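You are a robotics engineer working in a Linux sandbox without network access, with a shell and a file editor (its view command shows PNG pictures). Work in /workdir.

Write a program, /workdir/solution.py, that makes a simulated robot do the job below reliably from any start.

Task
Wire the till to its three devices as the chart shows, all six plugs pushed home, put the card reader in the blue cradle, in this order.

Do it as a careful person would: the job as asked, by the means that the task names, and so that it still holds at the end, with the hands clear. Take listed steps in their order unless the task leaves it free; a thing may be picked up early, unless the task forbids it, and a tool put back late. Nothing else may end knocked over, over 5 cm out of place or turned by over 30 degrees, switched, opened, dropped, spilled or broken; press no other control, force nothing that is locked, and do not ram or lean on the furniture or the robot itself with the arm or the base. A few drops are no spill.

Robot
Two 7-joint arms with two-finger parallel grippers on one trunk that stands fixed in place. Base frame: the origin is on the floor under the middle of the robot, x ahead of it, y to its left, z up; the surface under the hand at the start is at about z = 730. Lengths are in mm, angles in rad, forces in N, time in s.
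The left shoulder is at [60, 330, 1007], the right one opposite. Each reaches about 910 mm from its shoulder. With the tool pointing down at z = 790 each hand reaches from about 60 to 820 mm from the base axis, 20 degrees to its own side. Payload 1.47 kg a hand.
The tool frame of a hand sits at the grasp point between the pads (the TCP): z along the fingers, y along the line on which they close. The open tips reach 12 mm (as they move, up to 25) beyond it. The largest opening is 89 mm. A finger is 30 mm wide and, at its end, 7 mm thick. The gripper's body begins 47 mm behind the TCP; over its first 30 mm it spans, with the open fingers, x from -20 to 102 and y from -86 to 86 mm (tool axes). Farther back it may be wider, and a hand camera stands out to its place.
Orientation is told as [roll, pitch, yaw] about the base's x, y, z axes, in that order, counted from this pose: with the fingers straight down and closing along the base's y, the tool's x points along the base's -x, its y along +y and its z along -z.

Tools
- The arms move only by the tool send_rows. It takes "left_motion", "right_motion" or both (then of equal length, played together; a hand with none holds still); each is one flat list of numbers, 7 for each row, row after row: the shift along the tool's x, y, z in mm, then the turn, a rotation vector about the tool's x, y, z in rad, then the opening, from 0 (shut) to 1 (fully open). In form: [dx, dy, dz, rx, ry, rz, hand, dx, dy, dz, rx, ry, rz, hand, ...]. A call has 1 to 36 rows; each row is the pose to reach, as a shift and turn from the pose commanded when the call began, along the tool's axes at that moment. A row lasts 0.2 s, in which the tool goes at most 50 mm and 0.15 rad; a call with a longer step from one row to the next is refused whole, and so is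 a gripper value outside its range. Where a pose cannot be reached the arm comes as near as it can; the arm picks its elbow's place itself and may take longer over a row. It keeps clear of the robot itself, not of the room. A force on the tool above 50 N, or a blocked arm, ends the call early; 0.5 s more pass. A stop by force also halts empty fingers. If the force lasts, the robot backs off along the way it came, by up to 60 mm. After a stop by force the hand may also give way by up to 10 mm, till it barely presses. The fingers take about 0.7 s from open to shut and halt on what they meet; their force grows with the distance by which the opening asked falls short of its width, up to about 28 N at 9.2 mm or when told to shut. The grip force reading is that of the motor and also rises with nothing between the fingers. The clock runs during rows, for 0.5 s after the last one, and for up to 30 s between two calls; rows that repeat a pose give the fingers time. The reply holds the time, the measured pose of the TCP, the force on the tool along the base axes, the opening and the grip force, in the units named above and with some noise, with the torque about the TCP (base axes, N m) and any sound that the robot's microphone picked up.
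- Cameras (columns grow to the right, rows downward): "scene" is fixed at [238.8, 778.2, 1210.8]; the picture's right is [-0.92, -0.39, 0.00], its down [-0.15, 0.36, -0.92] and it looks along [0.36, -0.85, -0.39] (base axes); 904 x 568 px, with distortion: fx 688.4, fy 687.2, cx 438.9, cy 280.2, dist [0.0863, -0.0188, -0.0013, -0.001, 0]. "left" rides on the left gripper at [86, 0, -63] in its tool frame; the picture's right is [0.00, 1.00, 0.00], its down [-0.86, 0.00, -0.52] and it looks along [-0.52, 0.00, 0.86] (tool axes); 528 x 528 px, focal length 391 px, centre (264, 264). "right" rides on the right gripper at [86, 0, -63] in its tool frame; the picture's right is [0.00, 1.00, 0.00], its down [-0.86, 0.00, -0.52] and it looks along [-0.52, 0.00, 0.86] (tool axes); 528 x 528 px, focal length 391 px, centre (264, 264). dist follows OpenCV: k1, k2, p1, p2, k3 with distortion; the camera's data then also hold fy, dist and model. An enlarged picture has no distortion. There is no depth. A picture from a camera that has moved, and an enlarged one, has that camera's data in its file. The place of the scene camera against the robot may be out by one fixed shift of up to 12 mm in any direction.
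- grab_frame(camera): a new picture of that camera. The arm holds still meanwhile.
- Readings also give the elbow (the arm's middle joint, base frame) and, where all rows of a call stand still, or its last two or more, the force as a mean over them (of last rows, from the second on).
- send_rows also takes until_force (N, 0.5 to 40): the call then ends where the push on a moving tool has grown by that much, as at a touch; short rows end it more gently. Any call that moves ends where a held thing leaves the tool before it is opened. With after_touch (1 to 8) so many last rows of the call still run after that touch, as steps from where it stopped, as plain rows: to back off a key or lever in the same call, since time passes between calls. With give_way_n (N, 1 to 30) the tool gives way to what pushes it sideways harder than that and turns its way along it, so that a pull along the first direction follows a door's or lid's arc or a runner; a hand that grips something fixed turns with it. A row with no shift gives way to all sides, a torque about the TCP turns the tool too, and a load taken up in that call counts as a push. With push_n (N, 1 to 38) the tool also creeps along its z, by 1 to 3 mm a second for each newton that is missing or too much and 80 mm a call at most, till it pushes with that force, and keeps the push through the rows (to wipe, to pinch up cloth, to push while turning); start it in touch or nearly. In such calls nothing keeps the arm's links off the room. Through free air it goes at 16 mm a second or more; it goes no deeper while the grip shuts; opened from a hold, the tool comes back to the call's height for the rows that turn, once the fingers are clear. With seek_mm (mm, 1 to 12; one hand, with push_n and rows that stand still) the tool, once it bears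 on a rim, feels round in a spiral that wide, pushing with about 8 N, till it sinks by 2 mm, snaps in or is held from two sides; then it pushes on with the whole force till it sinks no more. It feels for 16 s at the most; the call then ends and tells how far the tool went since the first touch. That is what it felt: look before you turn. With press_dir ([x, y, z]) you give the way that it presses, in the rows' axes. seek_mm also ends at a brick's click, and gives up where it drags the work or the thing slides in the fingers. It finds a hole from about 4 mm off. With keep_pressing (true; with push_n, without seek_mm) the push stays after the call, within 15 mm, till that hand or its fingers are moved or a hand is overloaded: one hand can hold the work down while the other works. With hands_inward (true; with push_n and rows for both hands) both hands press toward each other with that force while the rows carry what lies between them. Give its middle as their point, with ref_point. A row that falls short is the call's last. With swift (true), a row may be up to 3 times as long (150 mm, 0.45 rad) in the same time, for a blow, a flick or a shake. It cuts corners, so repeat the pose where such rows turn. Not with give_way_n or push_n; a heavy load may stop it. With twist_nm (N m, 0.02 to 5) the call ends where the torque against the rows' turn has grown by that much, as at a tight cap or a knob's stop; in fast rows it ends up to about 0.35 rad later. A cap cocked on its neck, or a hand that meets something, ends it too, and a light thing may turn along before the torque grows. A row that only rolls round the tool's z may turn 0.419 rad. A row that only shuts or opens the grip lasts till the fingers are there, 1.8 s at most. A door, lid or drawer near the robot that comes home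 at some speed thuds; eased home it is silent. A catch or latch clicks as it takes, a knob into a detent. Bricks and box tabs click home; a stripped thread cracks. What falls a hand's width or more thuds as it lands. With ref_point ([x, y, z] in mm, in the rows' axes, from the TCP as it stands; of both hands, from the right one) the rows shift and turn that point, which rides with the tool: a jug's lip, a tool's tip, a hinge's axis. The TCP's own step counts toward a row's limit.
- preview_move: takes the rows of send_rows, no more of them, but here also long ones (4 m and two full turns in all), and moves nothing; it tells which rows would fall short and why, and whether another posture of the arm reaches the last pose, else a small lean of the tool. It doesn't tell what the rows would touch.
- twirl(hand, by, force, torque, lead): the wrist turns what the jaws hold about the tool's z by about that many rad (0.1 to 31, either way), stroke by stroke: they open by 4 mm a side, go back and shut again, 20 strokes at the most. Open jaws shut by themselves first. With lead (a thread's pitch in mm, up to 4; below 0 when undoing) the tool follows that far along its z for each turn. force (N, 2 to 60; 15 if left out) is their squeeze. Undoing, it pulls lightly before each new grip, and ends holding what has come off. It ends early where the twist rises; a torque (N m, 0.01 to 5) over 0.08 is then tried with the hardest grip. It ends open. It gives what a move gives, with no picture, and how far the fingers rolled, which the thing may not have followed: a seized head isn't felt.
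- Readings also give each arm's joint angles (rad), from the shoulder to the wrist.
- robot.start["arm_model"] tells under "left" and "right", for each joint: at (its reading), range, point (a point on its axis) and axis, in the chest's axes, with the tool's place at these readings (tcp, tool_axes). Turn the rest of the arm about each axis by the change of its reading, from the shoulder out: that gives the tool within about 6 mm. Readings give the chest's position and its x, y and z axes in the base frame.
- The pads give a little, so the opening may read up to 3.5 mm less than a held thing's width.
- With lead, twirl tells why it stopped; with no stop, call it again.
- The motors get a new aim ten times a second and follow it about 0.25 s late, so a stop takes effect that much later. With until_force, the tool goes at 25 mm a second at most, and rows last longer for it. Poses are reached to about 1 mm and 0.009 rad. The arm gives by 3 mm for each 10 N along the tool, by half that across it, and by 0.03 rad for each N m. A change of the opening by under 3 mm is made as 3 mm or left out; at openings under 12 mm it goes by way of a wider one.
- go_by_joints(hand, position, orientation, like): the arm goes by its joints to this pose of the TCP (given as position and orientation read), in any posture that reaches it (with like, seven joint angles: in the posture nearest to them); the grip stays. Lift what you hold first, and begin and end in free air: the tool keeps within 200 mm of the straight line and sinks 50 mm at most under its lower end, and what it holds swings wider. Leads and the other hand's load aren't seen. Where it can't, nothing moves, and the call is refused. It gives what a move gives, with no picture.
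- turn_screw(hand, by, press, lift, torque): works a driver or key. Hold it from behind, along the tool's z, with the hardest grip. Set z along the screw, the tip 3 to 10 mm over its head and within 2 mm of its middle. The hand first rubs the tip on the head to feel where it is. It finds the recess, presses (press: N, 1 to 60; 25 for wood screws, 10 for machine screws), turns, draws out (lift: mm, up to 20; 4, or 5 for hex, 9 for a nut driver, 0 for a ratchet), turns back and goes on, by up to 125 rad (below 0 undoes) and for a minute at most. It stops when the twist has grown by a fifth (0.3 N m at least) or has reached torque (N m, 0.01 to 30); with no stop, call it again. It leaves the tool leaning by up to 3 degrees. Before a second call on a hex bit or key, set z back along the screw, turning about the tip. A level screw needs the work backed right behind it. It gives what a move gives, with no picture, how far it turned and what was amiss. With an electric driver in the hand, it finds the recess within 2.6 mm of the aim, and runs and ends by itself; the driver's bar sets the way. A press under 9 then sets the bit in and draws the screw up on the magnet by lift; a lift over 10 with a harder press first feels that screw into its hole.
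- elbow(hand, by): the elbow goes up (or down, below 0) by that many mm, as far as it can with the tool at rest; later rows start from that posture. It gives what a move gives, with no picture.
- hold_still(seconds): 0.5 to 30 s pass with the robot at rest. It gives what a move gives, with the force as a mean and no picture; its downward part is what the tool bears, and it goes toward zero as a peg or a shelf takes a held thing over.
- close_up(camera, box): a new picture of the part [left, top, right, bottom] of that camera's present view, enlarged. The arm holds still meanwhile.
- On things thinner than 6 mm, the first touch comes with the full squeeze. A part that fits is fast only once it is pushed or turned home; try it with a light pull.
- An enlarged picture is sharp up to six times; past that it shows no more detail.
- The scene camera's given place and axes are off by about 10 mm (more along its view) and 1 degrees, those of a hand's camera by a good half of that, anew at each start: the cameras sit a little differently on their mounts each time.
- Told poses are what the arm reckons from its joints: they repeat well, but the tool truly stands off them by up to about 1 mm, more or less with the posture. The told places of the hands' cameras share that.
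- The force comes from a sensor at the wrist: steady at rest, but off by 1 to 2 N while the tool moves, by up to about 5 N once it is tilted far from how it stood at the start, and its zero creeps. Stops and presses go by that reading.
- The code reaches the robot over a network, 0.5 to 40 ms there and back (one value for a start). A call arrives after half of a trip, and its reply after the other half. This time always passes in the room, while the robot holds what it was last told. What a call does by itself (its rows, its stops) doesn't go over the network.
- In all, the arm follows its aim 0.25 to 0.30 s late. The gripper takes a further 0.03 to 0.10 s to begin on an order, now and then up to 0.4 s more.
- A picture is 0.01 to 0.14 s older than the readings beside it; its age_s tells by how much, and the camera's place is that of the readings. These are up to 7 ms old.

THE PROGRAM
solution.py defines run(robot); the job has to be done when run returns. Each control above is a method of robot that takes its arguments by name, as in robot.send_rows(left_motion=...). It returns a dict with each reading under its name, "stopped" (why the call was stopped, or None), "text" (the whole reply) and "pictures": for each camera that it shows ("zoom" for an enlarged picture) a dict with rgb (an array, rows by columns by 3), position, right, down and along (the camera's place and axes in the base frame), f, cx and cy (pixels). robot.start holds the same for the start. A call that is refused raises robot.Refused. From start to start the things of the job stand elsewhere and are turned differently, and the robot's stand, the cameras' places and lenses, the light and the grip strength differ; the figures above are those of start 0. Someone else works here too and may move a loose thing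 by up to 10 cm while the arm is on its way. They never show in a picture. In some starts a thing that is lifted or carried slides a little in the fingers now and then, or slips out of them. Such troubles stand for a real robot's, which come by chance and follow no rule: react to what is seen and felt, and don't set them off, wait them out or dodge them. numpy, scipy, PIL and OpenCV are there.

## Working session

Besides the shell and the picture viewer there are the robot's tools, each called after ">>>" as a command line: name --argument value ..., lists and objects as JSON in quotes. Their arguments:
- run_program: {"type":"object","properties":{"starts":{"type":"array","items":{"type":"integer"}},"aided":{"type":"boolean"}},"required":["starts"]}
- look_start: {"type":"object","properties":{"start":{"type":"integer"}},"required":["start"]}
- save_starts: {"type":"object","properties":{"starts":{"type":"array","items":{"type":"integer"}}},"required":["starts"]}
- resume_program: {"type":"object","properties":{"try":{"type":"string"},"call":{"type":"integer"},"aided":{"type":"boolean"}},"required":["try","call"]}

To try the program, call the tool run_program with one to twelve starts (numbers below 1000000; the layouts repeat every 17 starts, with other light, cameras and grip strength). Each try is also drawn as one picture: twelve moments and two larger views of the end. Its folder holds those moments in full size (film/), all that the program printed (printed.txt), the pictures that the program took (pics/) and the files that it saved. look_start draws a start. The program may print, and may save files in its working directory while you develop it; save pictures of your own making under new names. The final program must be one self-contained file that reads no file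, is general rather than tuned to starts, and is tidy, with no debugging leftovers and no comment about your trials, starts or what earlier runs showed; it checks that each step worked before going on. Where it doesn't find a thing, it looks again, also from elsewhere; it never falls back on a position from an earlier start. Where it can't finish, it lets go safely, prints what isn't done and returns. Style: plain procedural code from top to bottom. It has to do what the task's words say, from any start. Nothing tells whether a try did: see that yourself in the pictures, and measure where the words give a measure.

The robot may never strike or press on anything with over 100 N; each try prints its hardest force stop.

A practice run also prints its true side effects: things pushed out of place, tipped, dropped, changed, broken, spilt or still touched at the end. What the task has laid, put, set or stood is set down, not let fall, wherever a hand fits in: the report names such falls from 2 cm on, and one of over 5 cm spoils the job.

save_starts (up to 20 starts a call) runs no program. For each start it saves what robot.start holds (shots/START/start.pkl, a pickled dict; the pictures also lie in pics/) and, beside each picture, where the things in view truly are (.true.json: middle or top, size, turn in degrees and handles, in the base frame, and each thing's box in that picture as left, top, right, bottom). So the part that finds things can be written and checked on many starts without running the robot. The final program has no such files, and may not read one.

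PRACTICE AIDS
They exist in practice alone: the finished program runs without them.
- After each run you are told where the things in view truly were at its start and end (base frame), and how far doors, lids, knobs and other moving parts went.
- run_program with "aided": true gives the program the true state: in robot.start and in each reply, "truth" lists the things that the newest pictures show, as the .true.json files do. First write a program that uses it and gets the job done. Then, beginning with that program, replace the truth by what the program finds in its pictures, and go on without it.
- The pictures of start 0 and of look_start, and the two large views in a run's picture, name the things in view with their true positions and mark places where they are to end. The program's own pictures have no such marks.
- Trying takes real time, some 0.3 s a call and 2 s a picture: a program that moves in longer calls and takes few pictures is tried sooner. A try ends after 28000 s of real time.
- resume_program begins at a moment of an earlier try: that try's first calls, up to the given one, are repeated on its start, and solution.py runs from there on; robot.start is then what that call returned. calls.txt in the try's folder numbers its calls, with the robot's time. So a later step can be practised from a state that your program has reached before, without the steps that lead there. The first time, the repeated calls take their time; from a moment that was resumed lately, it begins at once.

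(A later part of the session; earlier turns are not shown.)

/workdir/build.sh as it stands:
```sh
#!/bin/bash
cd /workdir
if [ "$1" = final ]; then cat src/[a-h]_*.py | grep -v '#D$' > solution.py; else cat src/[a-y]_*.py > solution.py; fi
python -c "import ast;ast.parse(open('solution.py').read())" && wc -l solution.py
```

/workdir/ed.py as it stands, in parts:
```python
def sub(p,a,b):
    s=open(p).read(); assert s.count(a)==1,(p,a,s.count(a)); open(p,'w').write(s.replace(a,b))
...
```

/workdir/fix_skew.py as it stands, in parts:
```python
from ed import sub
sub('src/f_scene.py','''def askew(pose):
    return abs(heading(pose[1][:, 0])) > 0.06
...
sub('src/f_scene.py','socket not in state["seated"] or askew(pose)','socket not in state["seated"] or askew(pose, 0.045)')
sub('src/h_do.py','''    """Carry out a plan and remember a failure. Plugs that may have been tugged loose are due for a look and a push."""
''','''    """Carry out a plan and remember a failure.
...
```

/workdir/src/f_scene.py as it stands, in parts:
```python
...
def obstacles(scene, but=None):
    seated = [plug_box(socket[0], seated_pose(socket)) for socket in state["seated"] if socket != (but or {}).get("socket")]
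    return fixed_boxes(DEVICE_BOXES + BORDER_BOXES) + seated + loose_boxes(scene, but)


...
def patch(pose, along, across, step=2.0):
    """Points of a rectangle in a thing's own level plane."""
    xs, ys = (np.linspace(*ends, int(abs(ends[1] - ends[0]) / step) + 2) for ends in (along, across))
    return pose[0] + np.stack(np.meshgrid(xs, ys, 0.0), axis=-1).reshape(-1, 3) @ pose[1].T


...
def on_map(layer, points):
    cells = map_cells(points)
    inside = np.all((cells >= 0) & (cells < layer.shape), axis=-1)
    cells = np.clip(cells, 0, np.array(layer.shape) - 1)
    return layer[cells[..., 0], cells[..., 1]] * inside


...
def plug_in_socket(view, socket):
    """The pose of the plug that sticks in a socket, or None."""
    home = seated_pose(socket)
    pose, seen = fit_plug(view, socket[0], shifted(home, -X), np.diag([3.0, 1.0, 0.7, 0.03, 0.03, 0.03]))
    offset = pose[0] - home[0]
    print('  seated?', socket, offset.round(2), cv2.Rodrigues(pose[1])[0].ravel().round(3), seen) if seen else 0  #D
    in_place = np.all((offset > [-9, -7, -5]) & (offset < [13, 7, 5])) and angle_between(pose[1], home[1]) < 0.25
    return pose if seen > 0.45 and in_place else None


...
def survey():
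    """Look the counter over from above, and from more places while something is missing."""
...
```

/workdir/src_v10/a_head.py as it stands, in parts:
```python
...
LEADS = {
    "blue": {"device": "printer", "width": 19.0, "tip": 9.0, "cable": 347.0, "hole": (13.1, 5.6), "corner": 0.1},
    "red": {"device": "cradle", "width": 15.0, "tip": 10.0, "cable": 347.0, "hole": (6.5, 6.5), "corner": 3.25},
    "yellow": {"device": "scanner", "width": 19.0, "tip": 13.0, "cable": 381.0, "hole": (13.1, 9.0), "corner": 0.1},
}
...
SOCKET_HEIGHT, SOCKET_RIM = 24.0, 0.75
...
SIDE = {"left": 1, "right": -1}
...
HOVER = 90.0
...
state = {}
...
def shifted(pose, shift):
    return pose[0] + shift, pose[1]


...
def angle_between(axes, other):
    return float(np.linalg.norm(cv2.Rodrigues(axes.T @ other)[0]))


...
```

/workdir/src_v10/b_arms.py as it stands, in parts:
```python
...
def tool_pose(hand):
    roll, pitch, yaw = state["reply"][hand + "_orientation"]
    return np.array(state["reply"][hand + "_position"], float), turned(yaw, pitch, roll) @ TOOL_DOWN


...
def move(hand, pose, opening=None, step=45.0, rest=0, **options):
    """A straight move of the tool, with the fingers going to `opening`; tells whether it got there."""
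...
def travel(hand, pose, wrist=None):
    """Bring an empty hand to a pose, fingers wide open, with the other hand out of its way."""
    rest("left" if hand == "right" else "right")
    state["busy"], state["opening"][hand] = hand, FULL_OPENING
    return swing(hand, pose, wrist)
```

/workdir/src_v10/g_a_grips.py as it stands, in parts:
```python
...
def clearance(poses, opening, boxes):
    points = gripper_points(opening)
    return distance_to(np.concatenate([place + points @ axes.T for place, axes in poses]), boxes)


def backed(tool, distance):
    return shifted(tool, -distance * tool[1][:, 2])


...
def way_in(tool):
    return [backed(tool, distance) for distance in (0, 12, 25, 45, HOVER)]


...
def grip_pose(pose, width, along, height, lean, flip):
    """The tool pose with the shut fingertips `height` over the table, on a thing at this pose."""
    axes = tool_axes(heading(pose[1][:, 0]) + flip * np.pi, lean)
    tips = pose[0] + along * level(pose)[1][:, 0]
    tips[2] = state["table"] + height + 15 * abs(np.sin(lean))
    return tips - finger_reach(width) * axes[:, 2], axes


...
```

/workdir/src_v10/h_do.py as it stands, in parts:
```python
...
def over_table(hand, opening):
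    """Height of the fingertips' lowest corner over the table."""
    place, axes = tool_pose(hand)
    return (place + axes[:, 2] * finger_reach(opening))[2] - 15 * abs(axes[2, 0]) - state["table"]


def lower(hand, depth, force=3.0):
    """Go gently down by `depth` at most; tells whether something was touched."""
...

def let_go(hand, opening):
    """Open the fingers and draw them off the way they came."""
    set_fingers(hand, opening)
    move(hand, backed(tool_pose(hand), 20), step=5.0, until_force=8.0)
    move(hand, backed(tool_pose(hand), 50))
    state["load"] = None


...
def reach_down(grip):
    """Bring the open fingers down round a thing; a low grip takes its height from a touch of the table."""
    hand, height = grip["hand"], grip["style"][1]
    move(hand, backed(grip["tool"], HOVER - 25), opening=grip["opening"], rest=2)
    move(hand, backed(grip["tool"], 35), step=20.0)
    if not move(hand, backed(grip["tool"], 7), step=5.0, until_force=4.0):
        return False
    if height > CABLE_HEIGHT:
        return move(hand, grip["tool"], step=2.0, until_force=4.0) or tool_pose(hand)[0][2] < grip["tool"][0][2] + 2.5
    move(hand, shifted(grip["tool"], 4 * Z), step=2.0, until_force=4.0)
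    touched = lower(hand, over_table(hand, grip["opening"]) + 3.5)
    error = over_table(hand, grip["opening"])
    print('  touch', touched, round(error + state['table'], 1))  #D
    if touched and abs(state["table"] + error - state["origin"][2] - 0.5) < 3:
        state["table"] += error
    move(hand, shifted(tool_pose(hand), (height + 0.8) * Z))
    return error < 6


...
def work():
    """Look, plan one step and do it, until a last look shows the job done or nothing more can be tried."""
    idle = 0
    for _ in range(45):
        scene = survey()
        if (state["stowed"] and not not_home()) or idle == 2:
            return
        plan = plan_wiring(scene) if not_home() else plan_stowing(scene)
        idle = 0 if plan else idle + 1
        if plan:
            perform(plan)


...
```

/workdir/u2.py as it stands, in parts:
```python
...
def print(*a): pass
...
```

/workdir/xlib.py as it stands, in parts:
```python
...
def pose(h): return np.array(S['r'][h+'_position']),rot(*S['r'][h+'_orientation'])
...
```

```bash
cd /workdir && cat > fix_feel.py <<'EOF'
from ed import *
p='src/h_do.py'
sub(p,'''def let_go(hand, opening):
''','''def felt_height(hand, scene):
    """The counter's height as this hand feels it on a bare spot, or as it was seen if there is none."""
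    opening = 30.0
    spots = [state["origin"] + [-back, SIDE[hand] * across, 0] for across in range(100, 400, 40) for back in (140, 100, 180, 220)]
    tools = [grip_pose((spot, np.eye(3)), opening, 0.0, 0.0, 0.0, False) for spot in spots]
    bare = [tool for tool in tools if not on_map(scene["cables"], patch(tool, (-24, 24), (-30, 30))).any()
            and clearance(way_in(tool), opening, obstacles(scene)) > 12]
    for tool in bare[::3]:
        if travel(hand, backed(tool, HOVER)):
            move(hand, backed(tool, 55), opening=opening, rest=3)
            touched = not move(hand, backed(tool, 8), step=5.0, until_force=4.0) or lower(hand, 8.0) or lower(hand, 8.0)
            error = over_table(hand, opening)
            print('  felt', hand, tool[0].round(), len(bare), touched, round(error + state['table'], 1), round(state['table'], 1))  #D
            move(hand, backed(tool, HOVER))
            if touched and error < 8:
                return state["table"] + error
    return state["table"]


def feel_table(scene):
    """Take all heights from touches of the counter, which are truer than what the cameras make of them."""
    state["felt"] = {hand: felt_height(hand, scene) for hand in sorted(SIDE, key=lambda hand: hand != state["busy"])}
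    state["table"] = state["origin"][2] = np.mean(list(state["felt"].values()))
    for place in state["sockets"].values():
        place[2] = state["table"] + SOCKET_HEIGHT


def let_go(hand, opening):
''')
sub(p,'''    error = over_table(hand, grip["opening"])
    print('  touch', touched, round(error + state['table'], 1))  #D
    if touched and abs(state["table"] + error - state["origin"][2] - 0.5) < 3:
        state["table"] += error
    move(hand, shifted(tool_pose(hand), (height + 0.8) * Z))
    return error < 6
''','''    reached = state["table"] + over_table(hand, grip["opening"])
    print('  touch', touched, round(reached, 1))  #D
    state["table"] = reached if touched and reached < state["felt"][hand] + 2.7 else state["felt"][hand]
    move(hand, shifted(tool_pose(hand), (height + 0.8) * Z))
    return reached < state["table"] + 6
''')
sub(p,'''    idle = 0
    for _ in range(45):
''','''    feel_table(survey())
    idle = 0
    for _ in range(45):
''')
p='src/f_scene.py'
sub(p,'''    in_place = np.all((offset > [-9, -7, -5]) & (offset < [13, 7, 5])) and angle_between(pose[1], home[1]) < 0.25
    return pose if seen > 0.45 and in_place else None
''','''    in_place = np.all((offset > [-LEADS[socket[0]]["tip"] - 4, -7, -5]) & (offset < [13, 7, 5]))
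    return pose if seen > 0.45 and in_place and angle_between(pose[1], home[1]) < 0.25 else None
''')
EOF
python fix_feel.py && ./build.sh && grep -n "origin\"\]\[2\]\|\"table\"\] *=\|\"table\"\] *+=" src/*.py; cat src/g_c_plugs.py | head -110
```

```text
1978 solution.py
src/d_sockets.py:118:            state["table"] = state["origin"][2]
src/h_do.py:40:    state["table"] = state["origin"][2] = np.mean(list(state["felt"].values()))
src/h_do.py:94:    state["table"] = reached if touched and reached < state["felt"][hand] + 2.7 else state["felt"][hand]
# ---------------------------------------------------------------- plans for the plugs

def plug_grips(scene, plug):
    """Low grips where the table beside the plug is bare, high ones to pass over cables."""
    width = LEADS[plug["colour"]]["width"]
    low = 1.2 + (SOCKET_HEIGHT - PLUG_HEIGHT / 2) * (plug["socket"] in state["ajar"])
    styles = [(-7.0, low, 0.17, 0, 0.0), (-7.0, low, 0.33, 0, 0.6), (-7.0, low, 0.17, 1, 1.0), (-15.0, low, 0.17, 0, 1.5),
              (8.0, low, 0.1, 0, 0.6), (0.0, low + 4.5, 0.0, 0, 1.0), (0.0, low + 4.0, 0.12, 0, 1.3)]
    return grips(scene, plug, plug["pose"], width, (width + 18, width + 9), styles)


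def cable_grips(scene, plug):
    """Ways to take the cable a little behind a plug."""
    course = scene["courses"].get(plug["colour"], [])[::-1 if SOCKETS.index(plug["socket"]) % 2 else 1]
    found = []
    for run in range(25, min(len(course) - 12, 190), 10):
        pose = course[run], turned(heading(course[run - 12] - course[run + 12]))
        styles = [(0.0, 0.3, lean, 0, run / 100 + 2 * lean) for lean in (0.0, 0.12)]
        found += [dict(grip, beyond=len(course) - run) for grip in grips(scene, plug, pose, 4.0, (24.0,), styles)]
        if len(found) > 8:
            break
    return found


def in_the_open(pose):
    """Whether a plug left at this pose is clear of the devices and of the counter's edges."""
    place = pose[0] - state["origin"]
    return FREE_STRETCH[0, 0] + 45 < place[0] < -65 and FREE_STRETCH[0, 1] + 70 < place[1] < FREE_STRETCH[1, 1] - 70


def plan_insert(scene, plug, home):
    firm = [grip for grip in plug["grips"] if grip["style"][0] < 0]
    plan = cheapest(firm, [shifted(home, np.array([-70, 0, 25])), home], fixed_boxes(DEVICE_BOXES + BORDER_BOXES))
    return plan and dict(plan, do=insert_plug, thing=plug)


def plan_shift(scene, plug, spot):
    """Lay a plug down elsewhere: out of the way, turned round or within the other hand's reach."""
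    plan = cheapest(plug["grips"][:6], [spot], obstacles(scene, plug))
    return plan and dict(plan, do=shift_plug, thing=plug, spot=spot)


def plan_pull(scene, plug, spot):
    """Draw a plug that the fingers cannot get at into the open by its cable, as far as that stays slack."""
    mates = [rear(seated_pose(socket)) for socket in state["seated"] if socket[0] == plug["colour"]]
    plans, whole = [], spot[0] - plug["pose"][0]
    for grip in plug["cable grips"]:
        pose = compose(grip["tool"], grip["hold"])
        for share in (1.0, 0.75, 0.5):
            draw = share * whole
            if (all(np.linalg.norm(pose[0] + draw - mate) < 0.88 * grip["beyond"] for mate in mates)
                    and pose[0][0] + draw[0] > state["origin"][0] + FREE_STRETCH[0, 0] + 10):
                cost = carry_cost(grip, [shifted(pose, draw / 2), shifted(pose, draw)], obstacles(scene, plug)) + 8 * (1 - share)
                plans.append({"do": pull_plug, "thing": plug, "grip": grip, "spot": shifted(plug["pose"], draw), "cost": cost})
                break
    return min((plan for plan in plans if np.isfinite(plan["cost"])), key=lambda plan: plan["cost"], default=None)


def add_steps(sketch, scene, plug):
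    """Enter what can be done with a plug: the effort of each shift, and for steps open now their planner and goal."""
    pose, home, index = plug["pose"], seated_pose(plug["socket"]), SOCKETS.index(plug["socket"])
    repeats = state["shifts"].count(plug["socket"])
    effort = 1.0 + repeats ** 1.6
    moves = []
    for x, y in itertools.product((-100.0, -145.0, -190.0), np.arange(-450.0, 500.0, 30.0)) if plug["grips"] else []:
        spot = state["origin"] + [x, y, PLUG_HEIGHT / 2], np.eye(3)
        distance = np.linalg.norm(spot[0] - pose[0])
        if 40 * (angle_between(pose[1], spot[1]) < (1.0 if repeats else 0.6)) <= distance < 330:
            moves.append((effort + distance / 1000, plan_shift, spot))
    if not plug["grips"] or plug["covered"] or setbacks(pose[0], None) > 1:
        plug["cable grips"] = cable_grips(scene, plug)
        hemmed_in = pose[0][0] > state["origin"][0] - 25
        back, slants = (np.pi, [0.0]) if hemmed_in else (heading(-pose[1][:, 0]), [0.0, -0.5, 0.5, -1.0, 1.0])
        moves += [(effort + abs(length - 80) / 300 + abs(slant), plan_pull, shifted(pose, length * turned(back + slant)[:, 0]))
                  for length, slant in itertools.product(range(50, 190, 15), slants)]
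    for cost, planner, spot in moves:
        step = index, sketched(spot), planner is plan_shift
        if in_the_open(spot):
            sketch["efforts"][step] = cost
            if distance_to(patch(spot, (-35, 30), (-30, 30), 10.0), obstacles(scene, plug)) > 5:
                sketch["ready"][step] = planner, plug, spot
    if not plan_insert(scene, plug, home):
        sketch["awkward"].add(sketch["layout"][index])
    elif distance_to(patch(shifted(home, -14 * Z), (-73, 15), (-30, 30), 8.0), loose_boxes(scene, plug)) > 3:
        sketch["ready"][index, seat(index), True] = plan_insert, plug, home


def plan_plugs(scene):
    """The move that costs least, counting the moves that have to come after it."""
    sketch, best = sketch_scene(scene), None
    for plug in scene["plugs"]:
        add_steps(sketch, scene, plug)
    for cost, step in rate_first_steps(sketch) if sketch["ready"] else []:
        if best and cost > best["cost"]:
            break
        planner, plug, pose = sketch["ready"][step]
        plan = planner(scene, plug, pose)
        if plan and (best is None or cost + 0.4 * plan["cost"] < best["cost"]):
            best = dict(plan, cost=cost + 0.4 * plan["cost"])
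            print('  plan', planner.__name__, plug['socket'], (pose[0] - state['origin']).round(), plan['grip']['hand'], np.round(plan['grip']['style'], 2), round(cost, 2), round(plan['cost'], 2))  #D
    return best
```

```bash
cd /workdir && python - <<'EOF'
from ed import *
p='src/h_do.py'
sub(p,'''            touched = not move(hand, backed(tool, 8), step=5.0, until_force=4.0) or lower(hand, 8.0) or lower(hand, 8.0)
            error = over_table(hand, opening)
''','''            if move(hand, backed(tool, 8), step=5.0, until_force=4.0):
                move(hand, backed(tool, -8), step=1.5, until_force=3.0)
            touched, error = state["reply"]["stopped"], over_table(hand, opening)
''')
sub(p,"len(bare), touched, round","len(bare), bool(touched), round")
EOF
./build.sh
```

```text
1979 solution.py
```

>>> run_program --starts '[308,306,210,101]'

```text
start 308: the program ran to its end; ended at 907 s after 689 calls; force stops 0; side effects: none; picture: runs/026_start308/film.png
truly, at the start (base frame, mm): blue lead middle [573.0, 341.0, 733.0]; blue plug middle [680.0, 419.0, 737.0], turned -97.0 degrees; blue plug middle [658.0, 240.0, 737.0], turned -97.0 degrees; yellow lead middle [449.0, -22.0, 733.0]; yellow plug middle [506.0, 116.0, 737.0], turned -70.0 degrees; yellow plug middle [583.0, -90.0, 737.0], turned -68.0 degrees; red lead middle [483.0, -87.0, 734.0]; red plug middle [569.0, 11.0, 737.0], turned -85.0 degrees; red plug middle [590.0, -167.0, 737.0], turned -85.0 degrees; card reader middle [579.0, -381.0, 744.0], turned -175.0 degrees; blue cradle top [743.0, -165.0, 760.0], turned -90.0 degrees
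truly, at the end (base frame, mm): blue lead middle [549.0, 232.0, 741.0]; blue plug middle [639.0, 340.0, 754.0], turned -90.0 degrees; blue plug middle [639.0, 125.0, 754.0], turned -90.0 degrees; yellow lead middle [551.0, -160.0, 742.0]; yellow plug middle [641.0, -295.0, 754.0], turned -90.0 degrees; red lead middle [550.0, -57.0, 740.0]; red plug middle [640.0, 50.0, 754.0], turned -90.0 degrees; card reader middle [740.0, -165.0, 774.0], turned -90.0 degrees; blue cradle top [743.0, -165.0, 760.0], turned -90.0 degrees; party balloon pack middle [547.0, -540.0, 787.0], turned -88.0 degrees; party whistle pack middle [547.0, -620.0, 787.0], turned -87.0 degrees; birthday candle pack middle [547.0, -700.0, 787.0], turned -94.0 degrees; party whistle pack middle [613.0, -540.0, 787.0], turned -88.0 degrees; birthday candle pack middle [613.0, -620.0, 787.0], turned -87.0 degrees; card tray middle [580.0, -620.0, 741.0], turned -90.0 degrees; party balloon pack middle [613.0, -700.0, 787.0], turned -94.0 degrees
The till is wired and the card reader lies in its cradle.

start 306: the program ran to its end; ended at 871 s after 683 calls; force stops 0; side effects: none; picture: runs/026_start306/film.png
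truly, at the start (base frame, mm): blue lead middle [467.0, 225.0, 733.0]; blue plug middle [561.0, 318.0, 737.0], turned -88.0 degrees; blue plug middle [566.0, 138.0, 737.0], turned -88.0 degrees; yellow lead middle [422.0, 53.0, 734.0]; yellow plug middle [501.0, 181.0, 738.0], turned -79.0 degrees; yellow plug middle [544.0, -35.0, 737.0], turned -79.0 degrees; red lead middle [442.0, -166.0, 733.0]; red plug middle [568.0, -125.0, 737.0], turned -115.0 degrees; red plug middle [491.0, -288.0, 737.0], turned -115.0 degrees; card reader middle [613.0, -397.0, 744.0], turned -63.0 degrees; blue cradle top [743.0, -165.0, 760.0], turned -90.0 degrees
truly, at the end (base frame, mm): blue lead middle [549.0, 233.0, 741.0]; blue plug middle [639.0, 340.0, 754.0], turned -90.0 degrees; blue plug middle [639.0, 125.0, 754.0], turned -90.0 degrees; yellow lead middle [551.0, -159.0, 742.0]; yellow plug middle [641.0, -25.0, 754.0], turned -90.0 degrees; yellow plug middle [641.0, -295.0, 754.0], turned -90.0 degrees; red lead middle [549.0, -57.0, 741.0]; red plug middle [640.0, 50.0, 754.0], turned -90.0 degrees; red plug middle [640.0, -165.0, 754.0], turned -90.0 degrees; card reader middle [740.0, -164.0, 774.0], turned -90.0 degrees; blue cradle top [743.0, -165.0, 760.0], turned -90.0 degrees; party balloon pack middle [547.0, -540.0, 787.0], turned -88.0 degrees; party whistle pack middle [547.0, -620.0, 787.0], turned -87.0 degrees; birthday candle pack middle [547.0, -700.0, 787.0], turned -94.0 degrees; party whistle pack middle [613.0, -540.0, 787.0], turned -88.0 degrees; birthday candle pack middle [613.0, -620.0, 787.0], turned -87.0 degrees
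The till is wired and the card reader lies in its cradle.

start 210: the program ran to its end; ended at 935 s after 680 calls; force stops 0; side effects: none; picture: runs/026_start210/film.png
truly, at the start (base frame, mm): blue lead middle [452.0, 562.0, 733.0]; blue plug middle [580.0, 595.0, 737.0], turned -118.0 degrees; blue plug middle [494.0, 437.0, 737.0], turned -118.0 degrees; yellow lead middle [386.0, 138.0, 730.0]; yellow plug middle [440.0, 278.0, 737.0], turned -69.0 degrees; yellow plug middle [520.0, 73.0, 737.0], turned -69.0 degrees; red lead middle [528.0, -6.0, 734.0]; red plug middle [633.0, 87.0, 737.0], turned -94.0 degrees; red plug middle [621.0, -93.0, 737.0], turned -94.0 degrees; card reader middle [594.0, -213.0, 744.0], turned 76.0 degrees; blue cradle top [743.0, 35.0, 760.0], turned -90.0 degrees
truly, at the end (base frame, mm): blue lead middle [549.0, 432.0, 741.0]; blue plug middle [639.0, 540.0, 754.0], turned -90.0 degrees; blue plug middle [639.0, 325.0, 754.0], turned -90.0 degrees; yellow lead middle [550.0, 43.0, 742.0]; yellow plug middle [641.0, 175.0, 754.0], turned -90.0 degrees; yellow plug middle [641.0, -95.0, 754.0], turned -90.0 degrees; red lead middle [547.0, 136.0, 742.0]; red plug middle [640.0, 250.0, 754.0], turned -90.0 degrees; red plug middle [640.0, 35.0, 754.0], turned -90.0 degrees; card reader middle [739.0, 32.0, 774.0], turned 90.0 degrees; blue cradle top [743.0, 35.0, 760.0], turned -90.0 degrees; birthday candle pack middle [547.0, -500.0, 787.0], turned -94.0 degrees; party whistle pack middle [547.0, -420.0, 787.0], turned -87.0 degrees; party balloon pack middle [547.0, -340.0, 787.0], turned -88.0 degrees; party balloon pack middle [613.0, -500.0, 787.0], turned -94.0 degrees; birthday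 candle pack middle [613.0, -420.0, 787.0], turned -87.0 degrees
The till is wired and the card reader lies in its cradle.

start 101: the program ran to its end; ended at 950 s after 686 calls; force stops 0; side effects: none; picture: runs/026_start101/film.png
truly, at the start (base frame, mm): blue lead middle [559.0, 290.0, 733.0]; blue plug middle [671.0, 361.0, 737.0], turned -101.0 degrees; blue plug middle [636.0, 184.0, 737.0], turned -101.0 degrees; yellow lead middle [498.0, -146.0, 734.0]; yellow plug middle [605.0, -38.0, 737.0], turned -89.0 degrees; yellow plug middle [595.0, -258.0, 737.0], turned -92.0 degrees; red lead middle [501.0, -278.0, 733.0]; red plug middle [584.0, -179.0, 737.0], turned -82.0 degrees; red plug middle [612.0, -356.0, 737.0], turned -85.0 degrees; card reader middle [629.0, -432.0, 744.0], turned -89.0 degrees; blue cradle top [793.0, -265.0, 760.0], turned -90.0 degrees
truly, at the end (base frame, mm): blue lead middle [599.0, 133.0, 740.0]; blue plug middle [689.0, 240.0, 754.0], turned -90.0 degrees; blue plug middle [689.0, 25.0, 754.0], turned -90.0 degrees; yellow lead middle [601.0, -259.0, 740.0]; yellow plug middle [691.0, -125.0, 754.0], turned -90.0 degrees; yellow plug middle [691.0, -395.0, 753.0], turned -90.0 degrees; red lead middle [599.0, -157.0, 740.0]; red plug middle [690.0, -50.0, 754.0], turned -90.0 degrees; red plug middle [690.0, -265.0, 754.0], turned -90.0 degrees; card reader middle [793.0, -266.0, 774.0], turned -90.0 degrees; blue cradle top [793.0, -265.0, 760.0], turned -90.0 degrees; tomato price ticket middle [529.0, 575.0, 757.0], turned -90.0 degrees; breadcrumb price ticket middle [529.0, 650.0, 757.0], turned -90.0 degrees; ticket holder middle [530.0, 650.0, 738.0], turned -90.0 degrees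; party balloon pack middle [597.0, -640.0, 787.0], turned -88.0 degrees; party whistle pack middle [597.0, -720.0, 787.0], turned -87.0 degrees
The till is wired and the card reader lies in its cradle.
```

```bash
cd /workdir && for s in 308 306 210 101; do echo == $s; grep "^till\|felt\|touch \|in hand \[\|  try \|face error\|slid\|RESULT False" runs/026_start$s/log.txt | grep -v "reader in hand" | cut -c1-110; done; python endview.py 026 308
```

```text
== 308
till [658.    48.75 750.  ] 2.17
  felt left [438. 148. 751.] 19 True 729.9 726.0
  felt right [518. -52. 751.] 14 True 729.7 726.0
  touch True 730.0
  in hand [ 0.08 -0.02  0.1 ] [ 0.005 -0.003 -0.002] 0.45
  socket slid [-3.58  0.03  1.5 ]
  try ('red', 'till') 0 0
  touch True 730.0
  touch True 729.9
  touch True 730.1
  in hand [-0.11 -0.23 -0.21] [ 0.001 -0.002  0.004] 0.6
  socket slid [-4.19  0.15  1.75]
  try ('red', 'cradle') 0 0
  touch True 730.0
  in hand [0.12 0.21 0.17] [-0.001  0.017 -0.003] 0.55
  socket slid [-3.15  0.04  1.33]
  try ('yellow', 'till') 0 0
  touch True 730.2
  touch True 730.4
  in hand [-0.08 -0.18 -0.19] [-0.003  0.014  0.006] 0.55
  socket slid [-3.33  0.11  1.35]
  try ('yellow', 'scanner') 0 0
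  touch True 729.9
  in hand [-0.04  0.   -0.09] [-0.001  0.003  0.001] 0.55
  socket slid [-1.01  0.    0.43]
  try ('blue', 'printer') 0 0
  touch True 729.9
  in hand [-0.22  0.14 -0.35] [-0.    -0.001 -0.002] 0.55
  socket slid [-2.3   0.04  0.99]
  try ('blue', 'till') 0 0
== 306
till [658.    50.   748.75] 2.44
  felt left [556. 190. 751.] 13 True 729.9 726.7
  felt right [ 516. -170.  751.] 11 True 729.8 726.7
  touch True 730.1
  touch True 729.9
  touch True 730.0
  in hand [ 0.01 -0.15 -0.01] [0.003 0.001 0.001] 0.65
  socket slid [-3.63  0.03  1.66]
  try ('red', 'cradle') 0 0
  touch True 730.1
  in hand [-0.19 -0.04 -0.28] [-0.001  0.004  0.002] 0.6
  socket slid [-2.8  -0.08  1.24]
  try ('red', 'till') 0 0
  touch True 729.8
  touch True 729.7
  in hand [-0.11 -0.17 -0.18] [0.006 0.013 0.003] 0.7
  socket slid [-2.41  0.03  1.11]
  try ('yellow', 'till') 0 0
  touch True 729.9
  in hand [-0.21  0.26 -0.28] [ 0.002 -0.018 -0.009] 0.5
  socket slid [-1.41 -0.04  0.65]
  try ('blue', 'till') 0 0
  touch True 729.8
  in hand [ 0.03 -0.04 -0.03] [0.001 0.012 0.001] 0.75
  socket slid [-2.77  0.06  1.24]
  try ('yellow', 'scanner') 0 0
  touch True 730.2
  in hand [-0.07 -0.07 -0.11] [ 0.001 -0.003  0.001] 0.55
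  socket slid [-1.52 -0.04  0.69]
  try ('blue', 'printer') 0 0
== 210
till [658. 250. 750.] 2.66
  felt left [518. 350. 751.] 14 True 730.5 726.5
  felt right [518. 150. 751.] 14 True 730.1 726.5
  touch True 730.5
  in hand [-0.56 -0.05 -0.89] [-0.001  0.035  0.001] 0.5
  socket slid [-5.17  0.05  2.45]
  try ('blue', 'till') 0 0
  touch True 729.9
  in hand [-0.58  0.07 -0.94] [-0.     0.03  -0.004] 0.55
  socket slid [-5.87  0.02  2.77]
  try ('red', 'till') 0 0
  touch True 730.2
  touch True 730.0
  touch True 729.9
  in hand [-0.26 -0.32 -0.44] [0.002 0.    0.007] 0.55
  socket slid [-3.42  0.04  1.47]
  try ('red', 'cradle') 0 0
  touch True 730.4
  in hand [-0.81  0.16 -1.27] [-0.     0.041 -0.004] 0.5
  socket slid [-6.31  0.08  2.89]
  try ('yellow', 'till') 0 0
  touch True 730.5
  in hand [-0.04 -0.04 -0.1 ] [ 0.008  0.019 -0.003] 0.65
  socket slid [-3.34  0.08  1.42]
  try ('yellow', 'scanner') 0 0
  touch True 730.4
  in hand [-0.72 -0.09 -1.13] [ 0.003  0.04  -0.001] 0.65
  socket slid [-5.12  0.07  2.4 ]
  try ('blue', 'printer') 0 0
== 101
till [706. -50. 755.] 2.44
  felt left [564.  49. 757.] 23 True 729.6 732.5
  felt right [ 524. -151.  757.] 6 True 731.6 732.5
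  touch True 729.8
  touch True 731.9
  touch False 729.5
  in hand [-0.15 -0.15 -0.19] [ 0.001 -0.015  0.005] 0.6
  socket slid [-0.52  0.01  0.21]
  try ('red', 'till') 0 0
  touch True 731.6
  in hand [-0.44 -0.46 -0.66] [ 0.001 -0.036  0.008] 0.7
  socket slid [-2.29 -0.02  0.95]
  try ('red', 'cradle') 0 0
  touch True 730.5
  in hand [-0.1  -0.47 -0.2 ] [0.002 0.005 0.011] 0.65
  socket slid [-2.22 -0.    0.92]
  try ('yellow', 'till') 0 0
  touch True 731.6
  in hand [-0.33 -0.37 -0.48] [ 0.008 -0.011  0.004] 0.7
  socket slid [-1.34 -0.    0.54]
  try ('yellow', 'scanner') 0 0
  touch True 730.3
  touch True 729.9
  in hand [-0.29 -0.1  -0.43] [ 0.002 -0.025  0.003] 0.5
  socket slid [-0.41  0.01  0.17]
  try ('blue', 'printer') 0 0
  touch True 732.5
  in hand [-0.31 -0.51 -0.48] [ 0.005 -0.003  0.01 ] 0.5
  socket slid [-1.06 -0.02  0.44]
  try ('blue', 'till') 0 0
```

View /workdir/m.jpg

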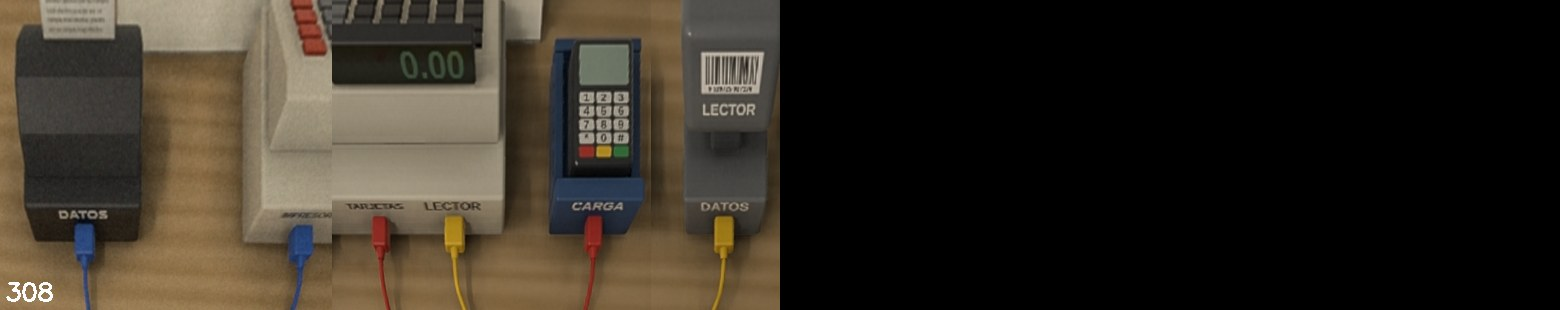

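```bash
cd /workdir && ./build.sh final && python lint.py; rm -rf src_v11; cp -r src src_v11; cp solution.py solution_final_v11.py; diff solution_final_v10.py solution.py
```

```text
1904 solution.py
unused local plan_insert scene 1239
max len 140 over 140: 0 over 120 56
spacing 1026 def sketched(pose):
[(1233, 'def in_the_open(pose):'), (1286, 'if in_the_open(spot):'), (1892, 'print("Not done: the till\'s sockets were not found.")'), (1894, 'print("The robot refused a move:", refusal)'), (1900, 'print(f"Not done: the {colour} plug is not home in the {device}.")'), (1902, 'print("Not done: the card reader is not in its cradle.")'), (1904, 'print("The till is wired and the card reader lies in its cradle.")')]
'e():\n        print("The till is wired and the card reader lies in its cradle.")\n'
768,769c768,769
<     in_place = np.all((offset > [-9, -7, -5]) & (offset < [13, 7, 5])) and angle_between(pose[1], home[1]) < 0.25
<     return pose if seen > 0.45 and in_place else None
---
>     in_place = np.all((offset > [-LEADS[socket[0]]["tip"] - 4, -7, -5]) & (offset < [13, 7, 5]))
>     return pose if seen > 0.45 and in_place and angle_between(pose[1], home[1]) < 0.25 else None
1436a1437,1463
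> def felt_height(hand, scene):
>     """The counter's height as this hand feels it on a bare spot, or as it was seen if there is none."""
>     opening = 30.0
>     spots = [state["origin"] + [-back, SIDE[hand] * across, 0] for across in range(100, 400, 40) for back in (140, 100, 180, 220)]
>     tools = [grip_pose((spot, np.eye(3)), opening, 0.0, 0.0, 0.0, False) for spot in spots]
>     bare = [tool for tool in tools if not on_map(scene["cables"], patch(tool, (-24, 24), (-30, 30))).any()
>             and clearance(way_in(tool), opening, obstacles(scene)) > 12]
>     for tool in bare[::3]:
>         if travel(hand, backed(tool, HOVER)):
>             move(hand, backed(tool, 55), opening=opening, rest=3)
>             if move(hand, backed(tool, 8), step=5.0, until_force=4.0):
>                 move(hand, backed(tool, -8), step=1.5, until_force=3.0)
>             touched, error = state["reply"]["stopped"], over_table(hand, opening)
>             move(hand, backed(tool, HOVER))
>             if touched and error < 8:
>                 return state["table"] + error
>     return state["table"]
> 
> 
> def feel_table(scene):
>     """Take all heights from touches of the counter, which are truer than what the cameras make of them."""
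>     state["felt"] = {hand: felt_height(hand, scene) for hand in sorted(SIDE, key=lambda hand: hand != state["busy"])}
>     state["table"] = state["origin"][2] = np.mean(list(state["felt"].values()))
>     for place in state["sockets"].values():
>         place[2] = state["table"] + SOCKET_HEIGHT
> 
> 
1483,1485c1510,1511
<     error = over_table(hand, grip["opening"])
<     if touched and abs(state["table"] + error - state["origin"][2] - 0.5) < 3:
<         state["table"] += error
---
>     reached = state["table"] + over_table(hand, grip["opening"])
>     state["table"] = reached if touched and reached < state["felt"][hand] + 2.7 else state["felt"][hand]
1487c1513
<     return error < 6
---
>     return reached < state["table"] + 6
1844a1871
>     feel_table(survey())
```

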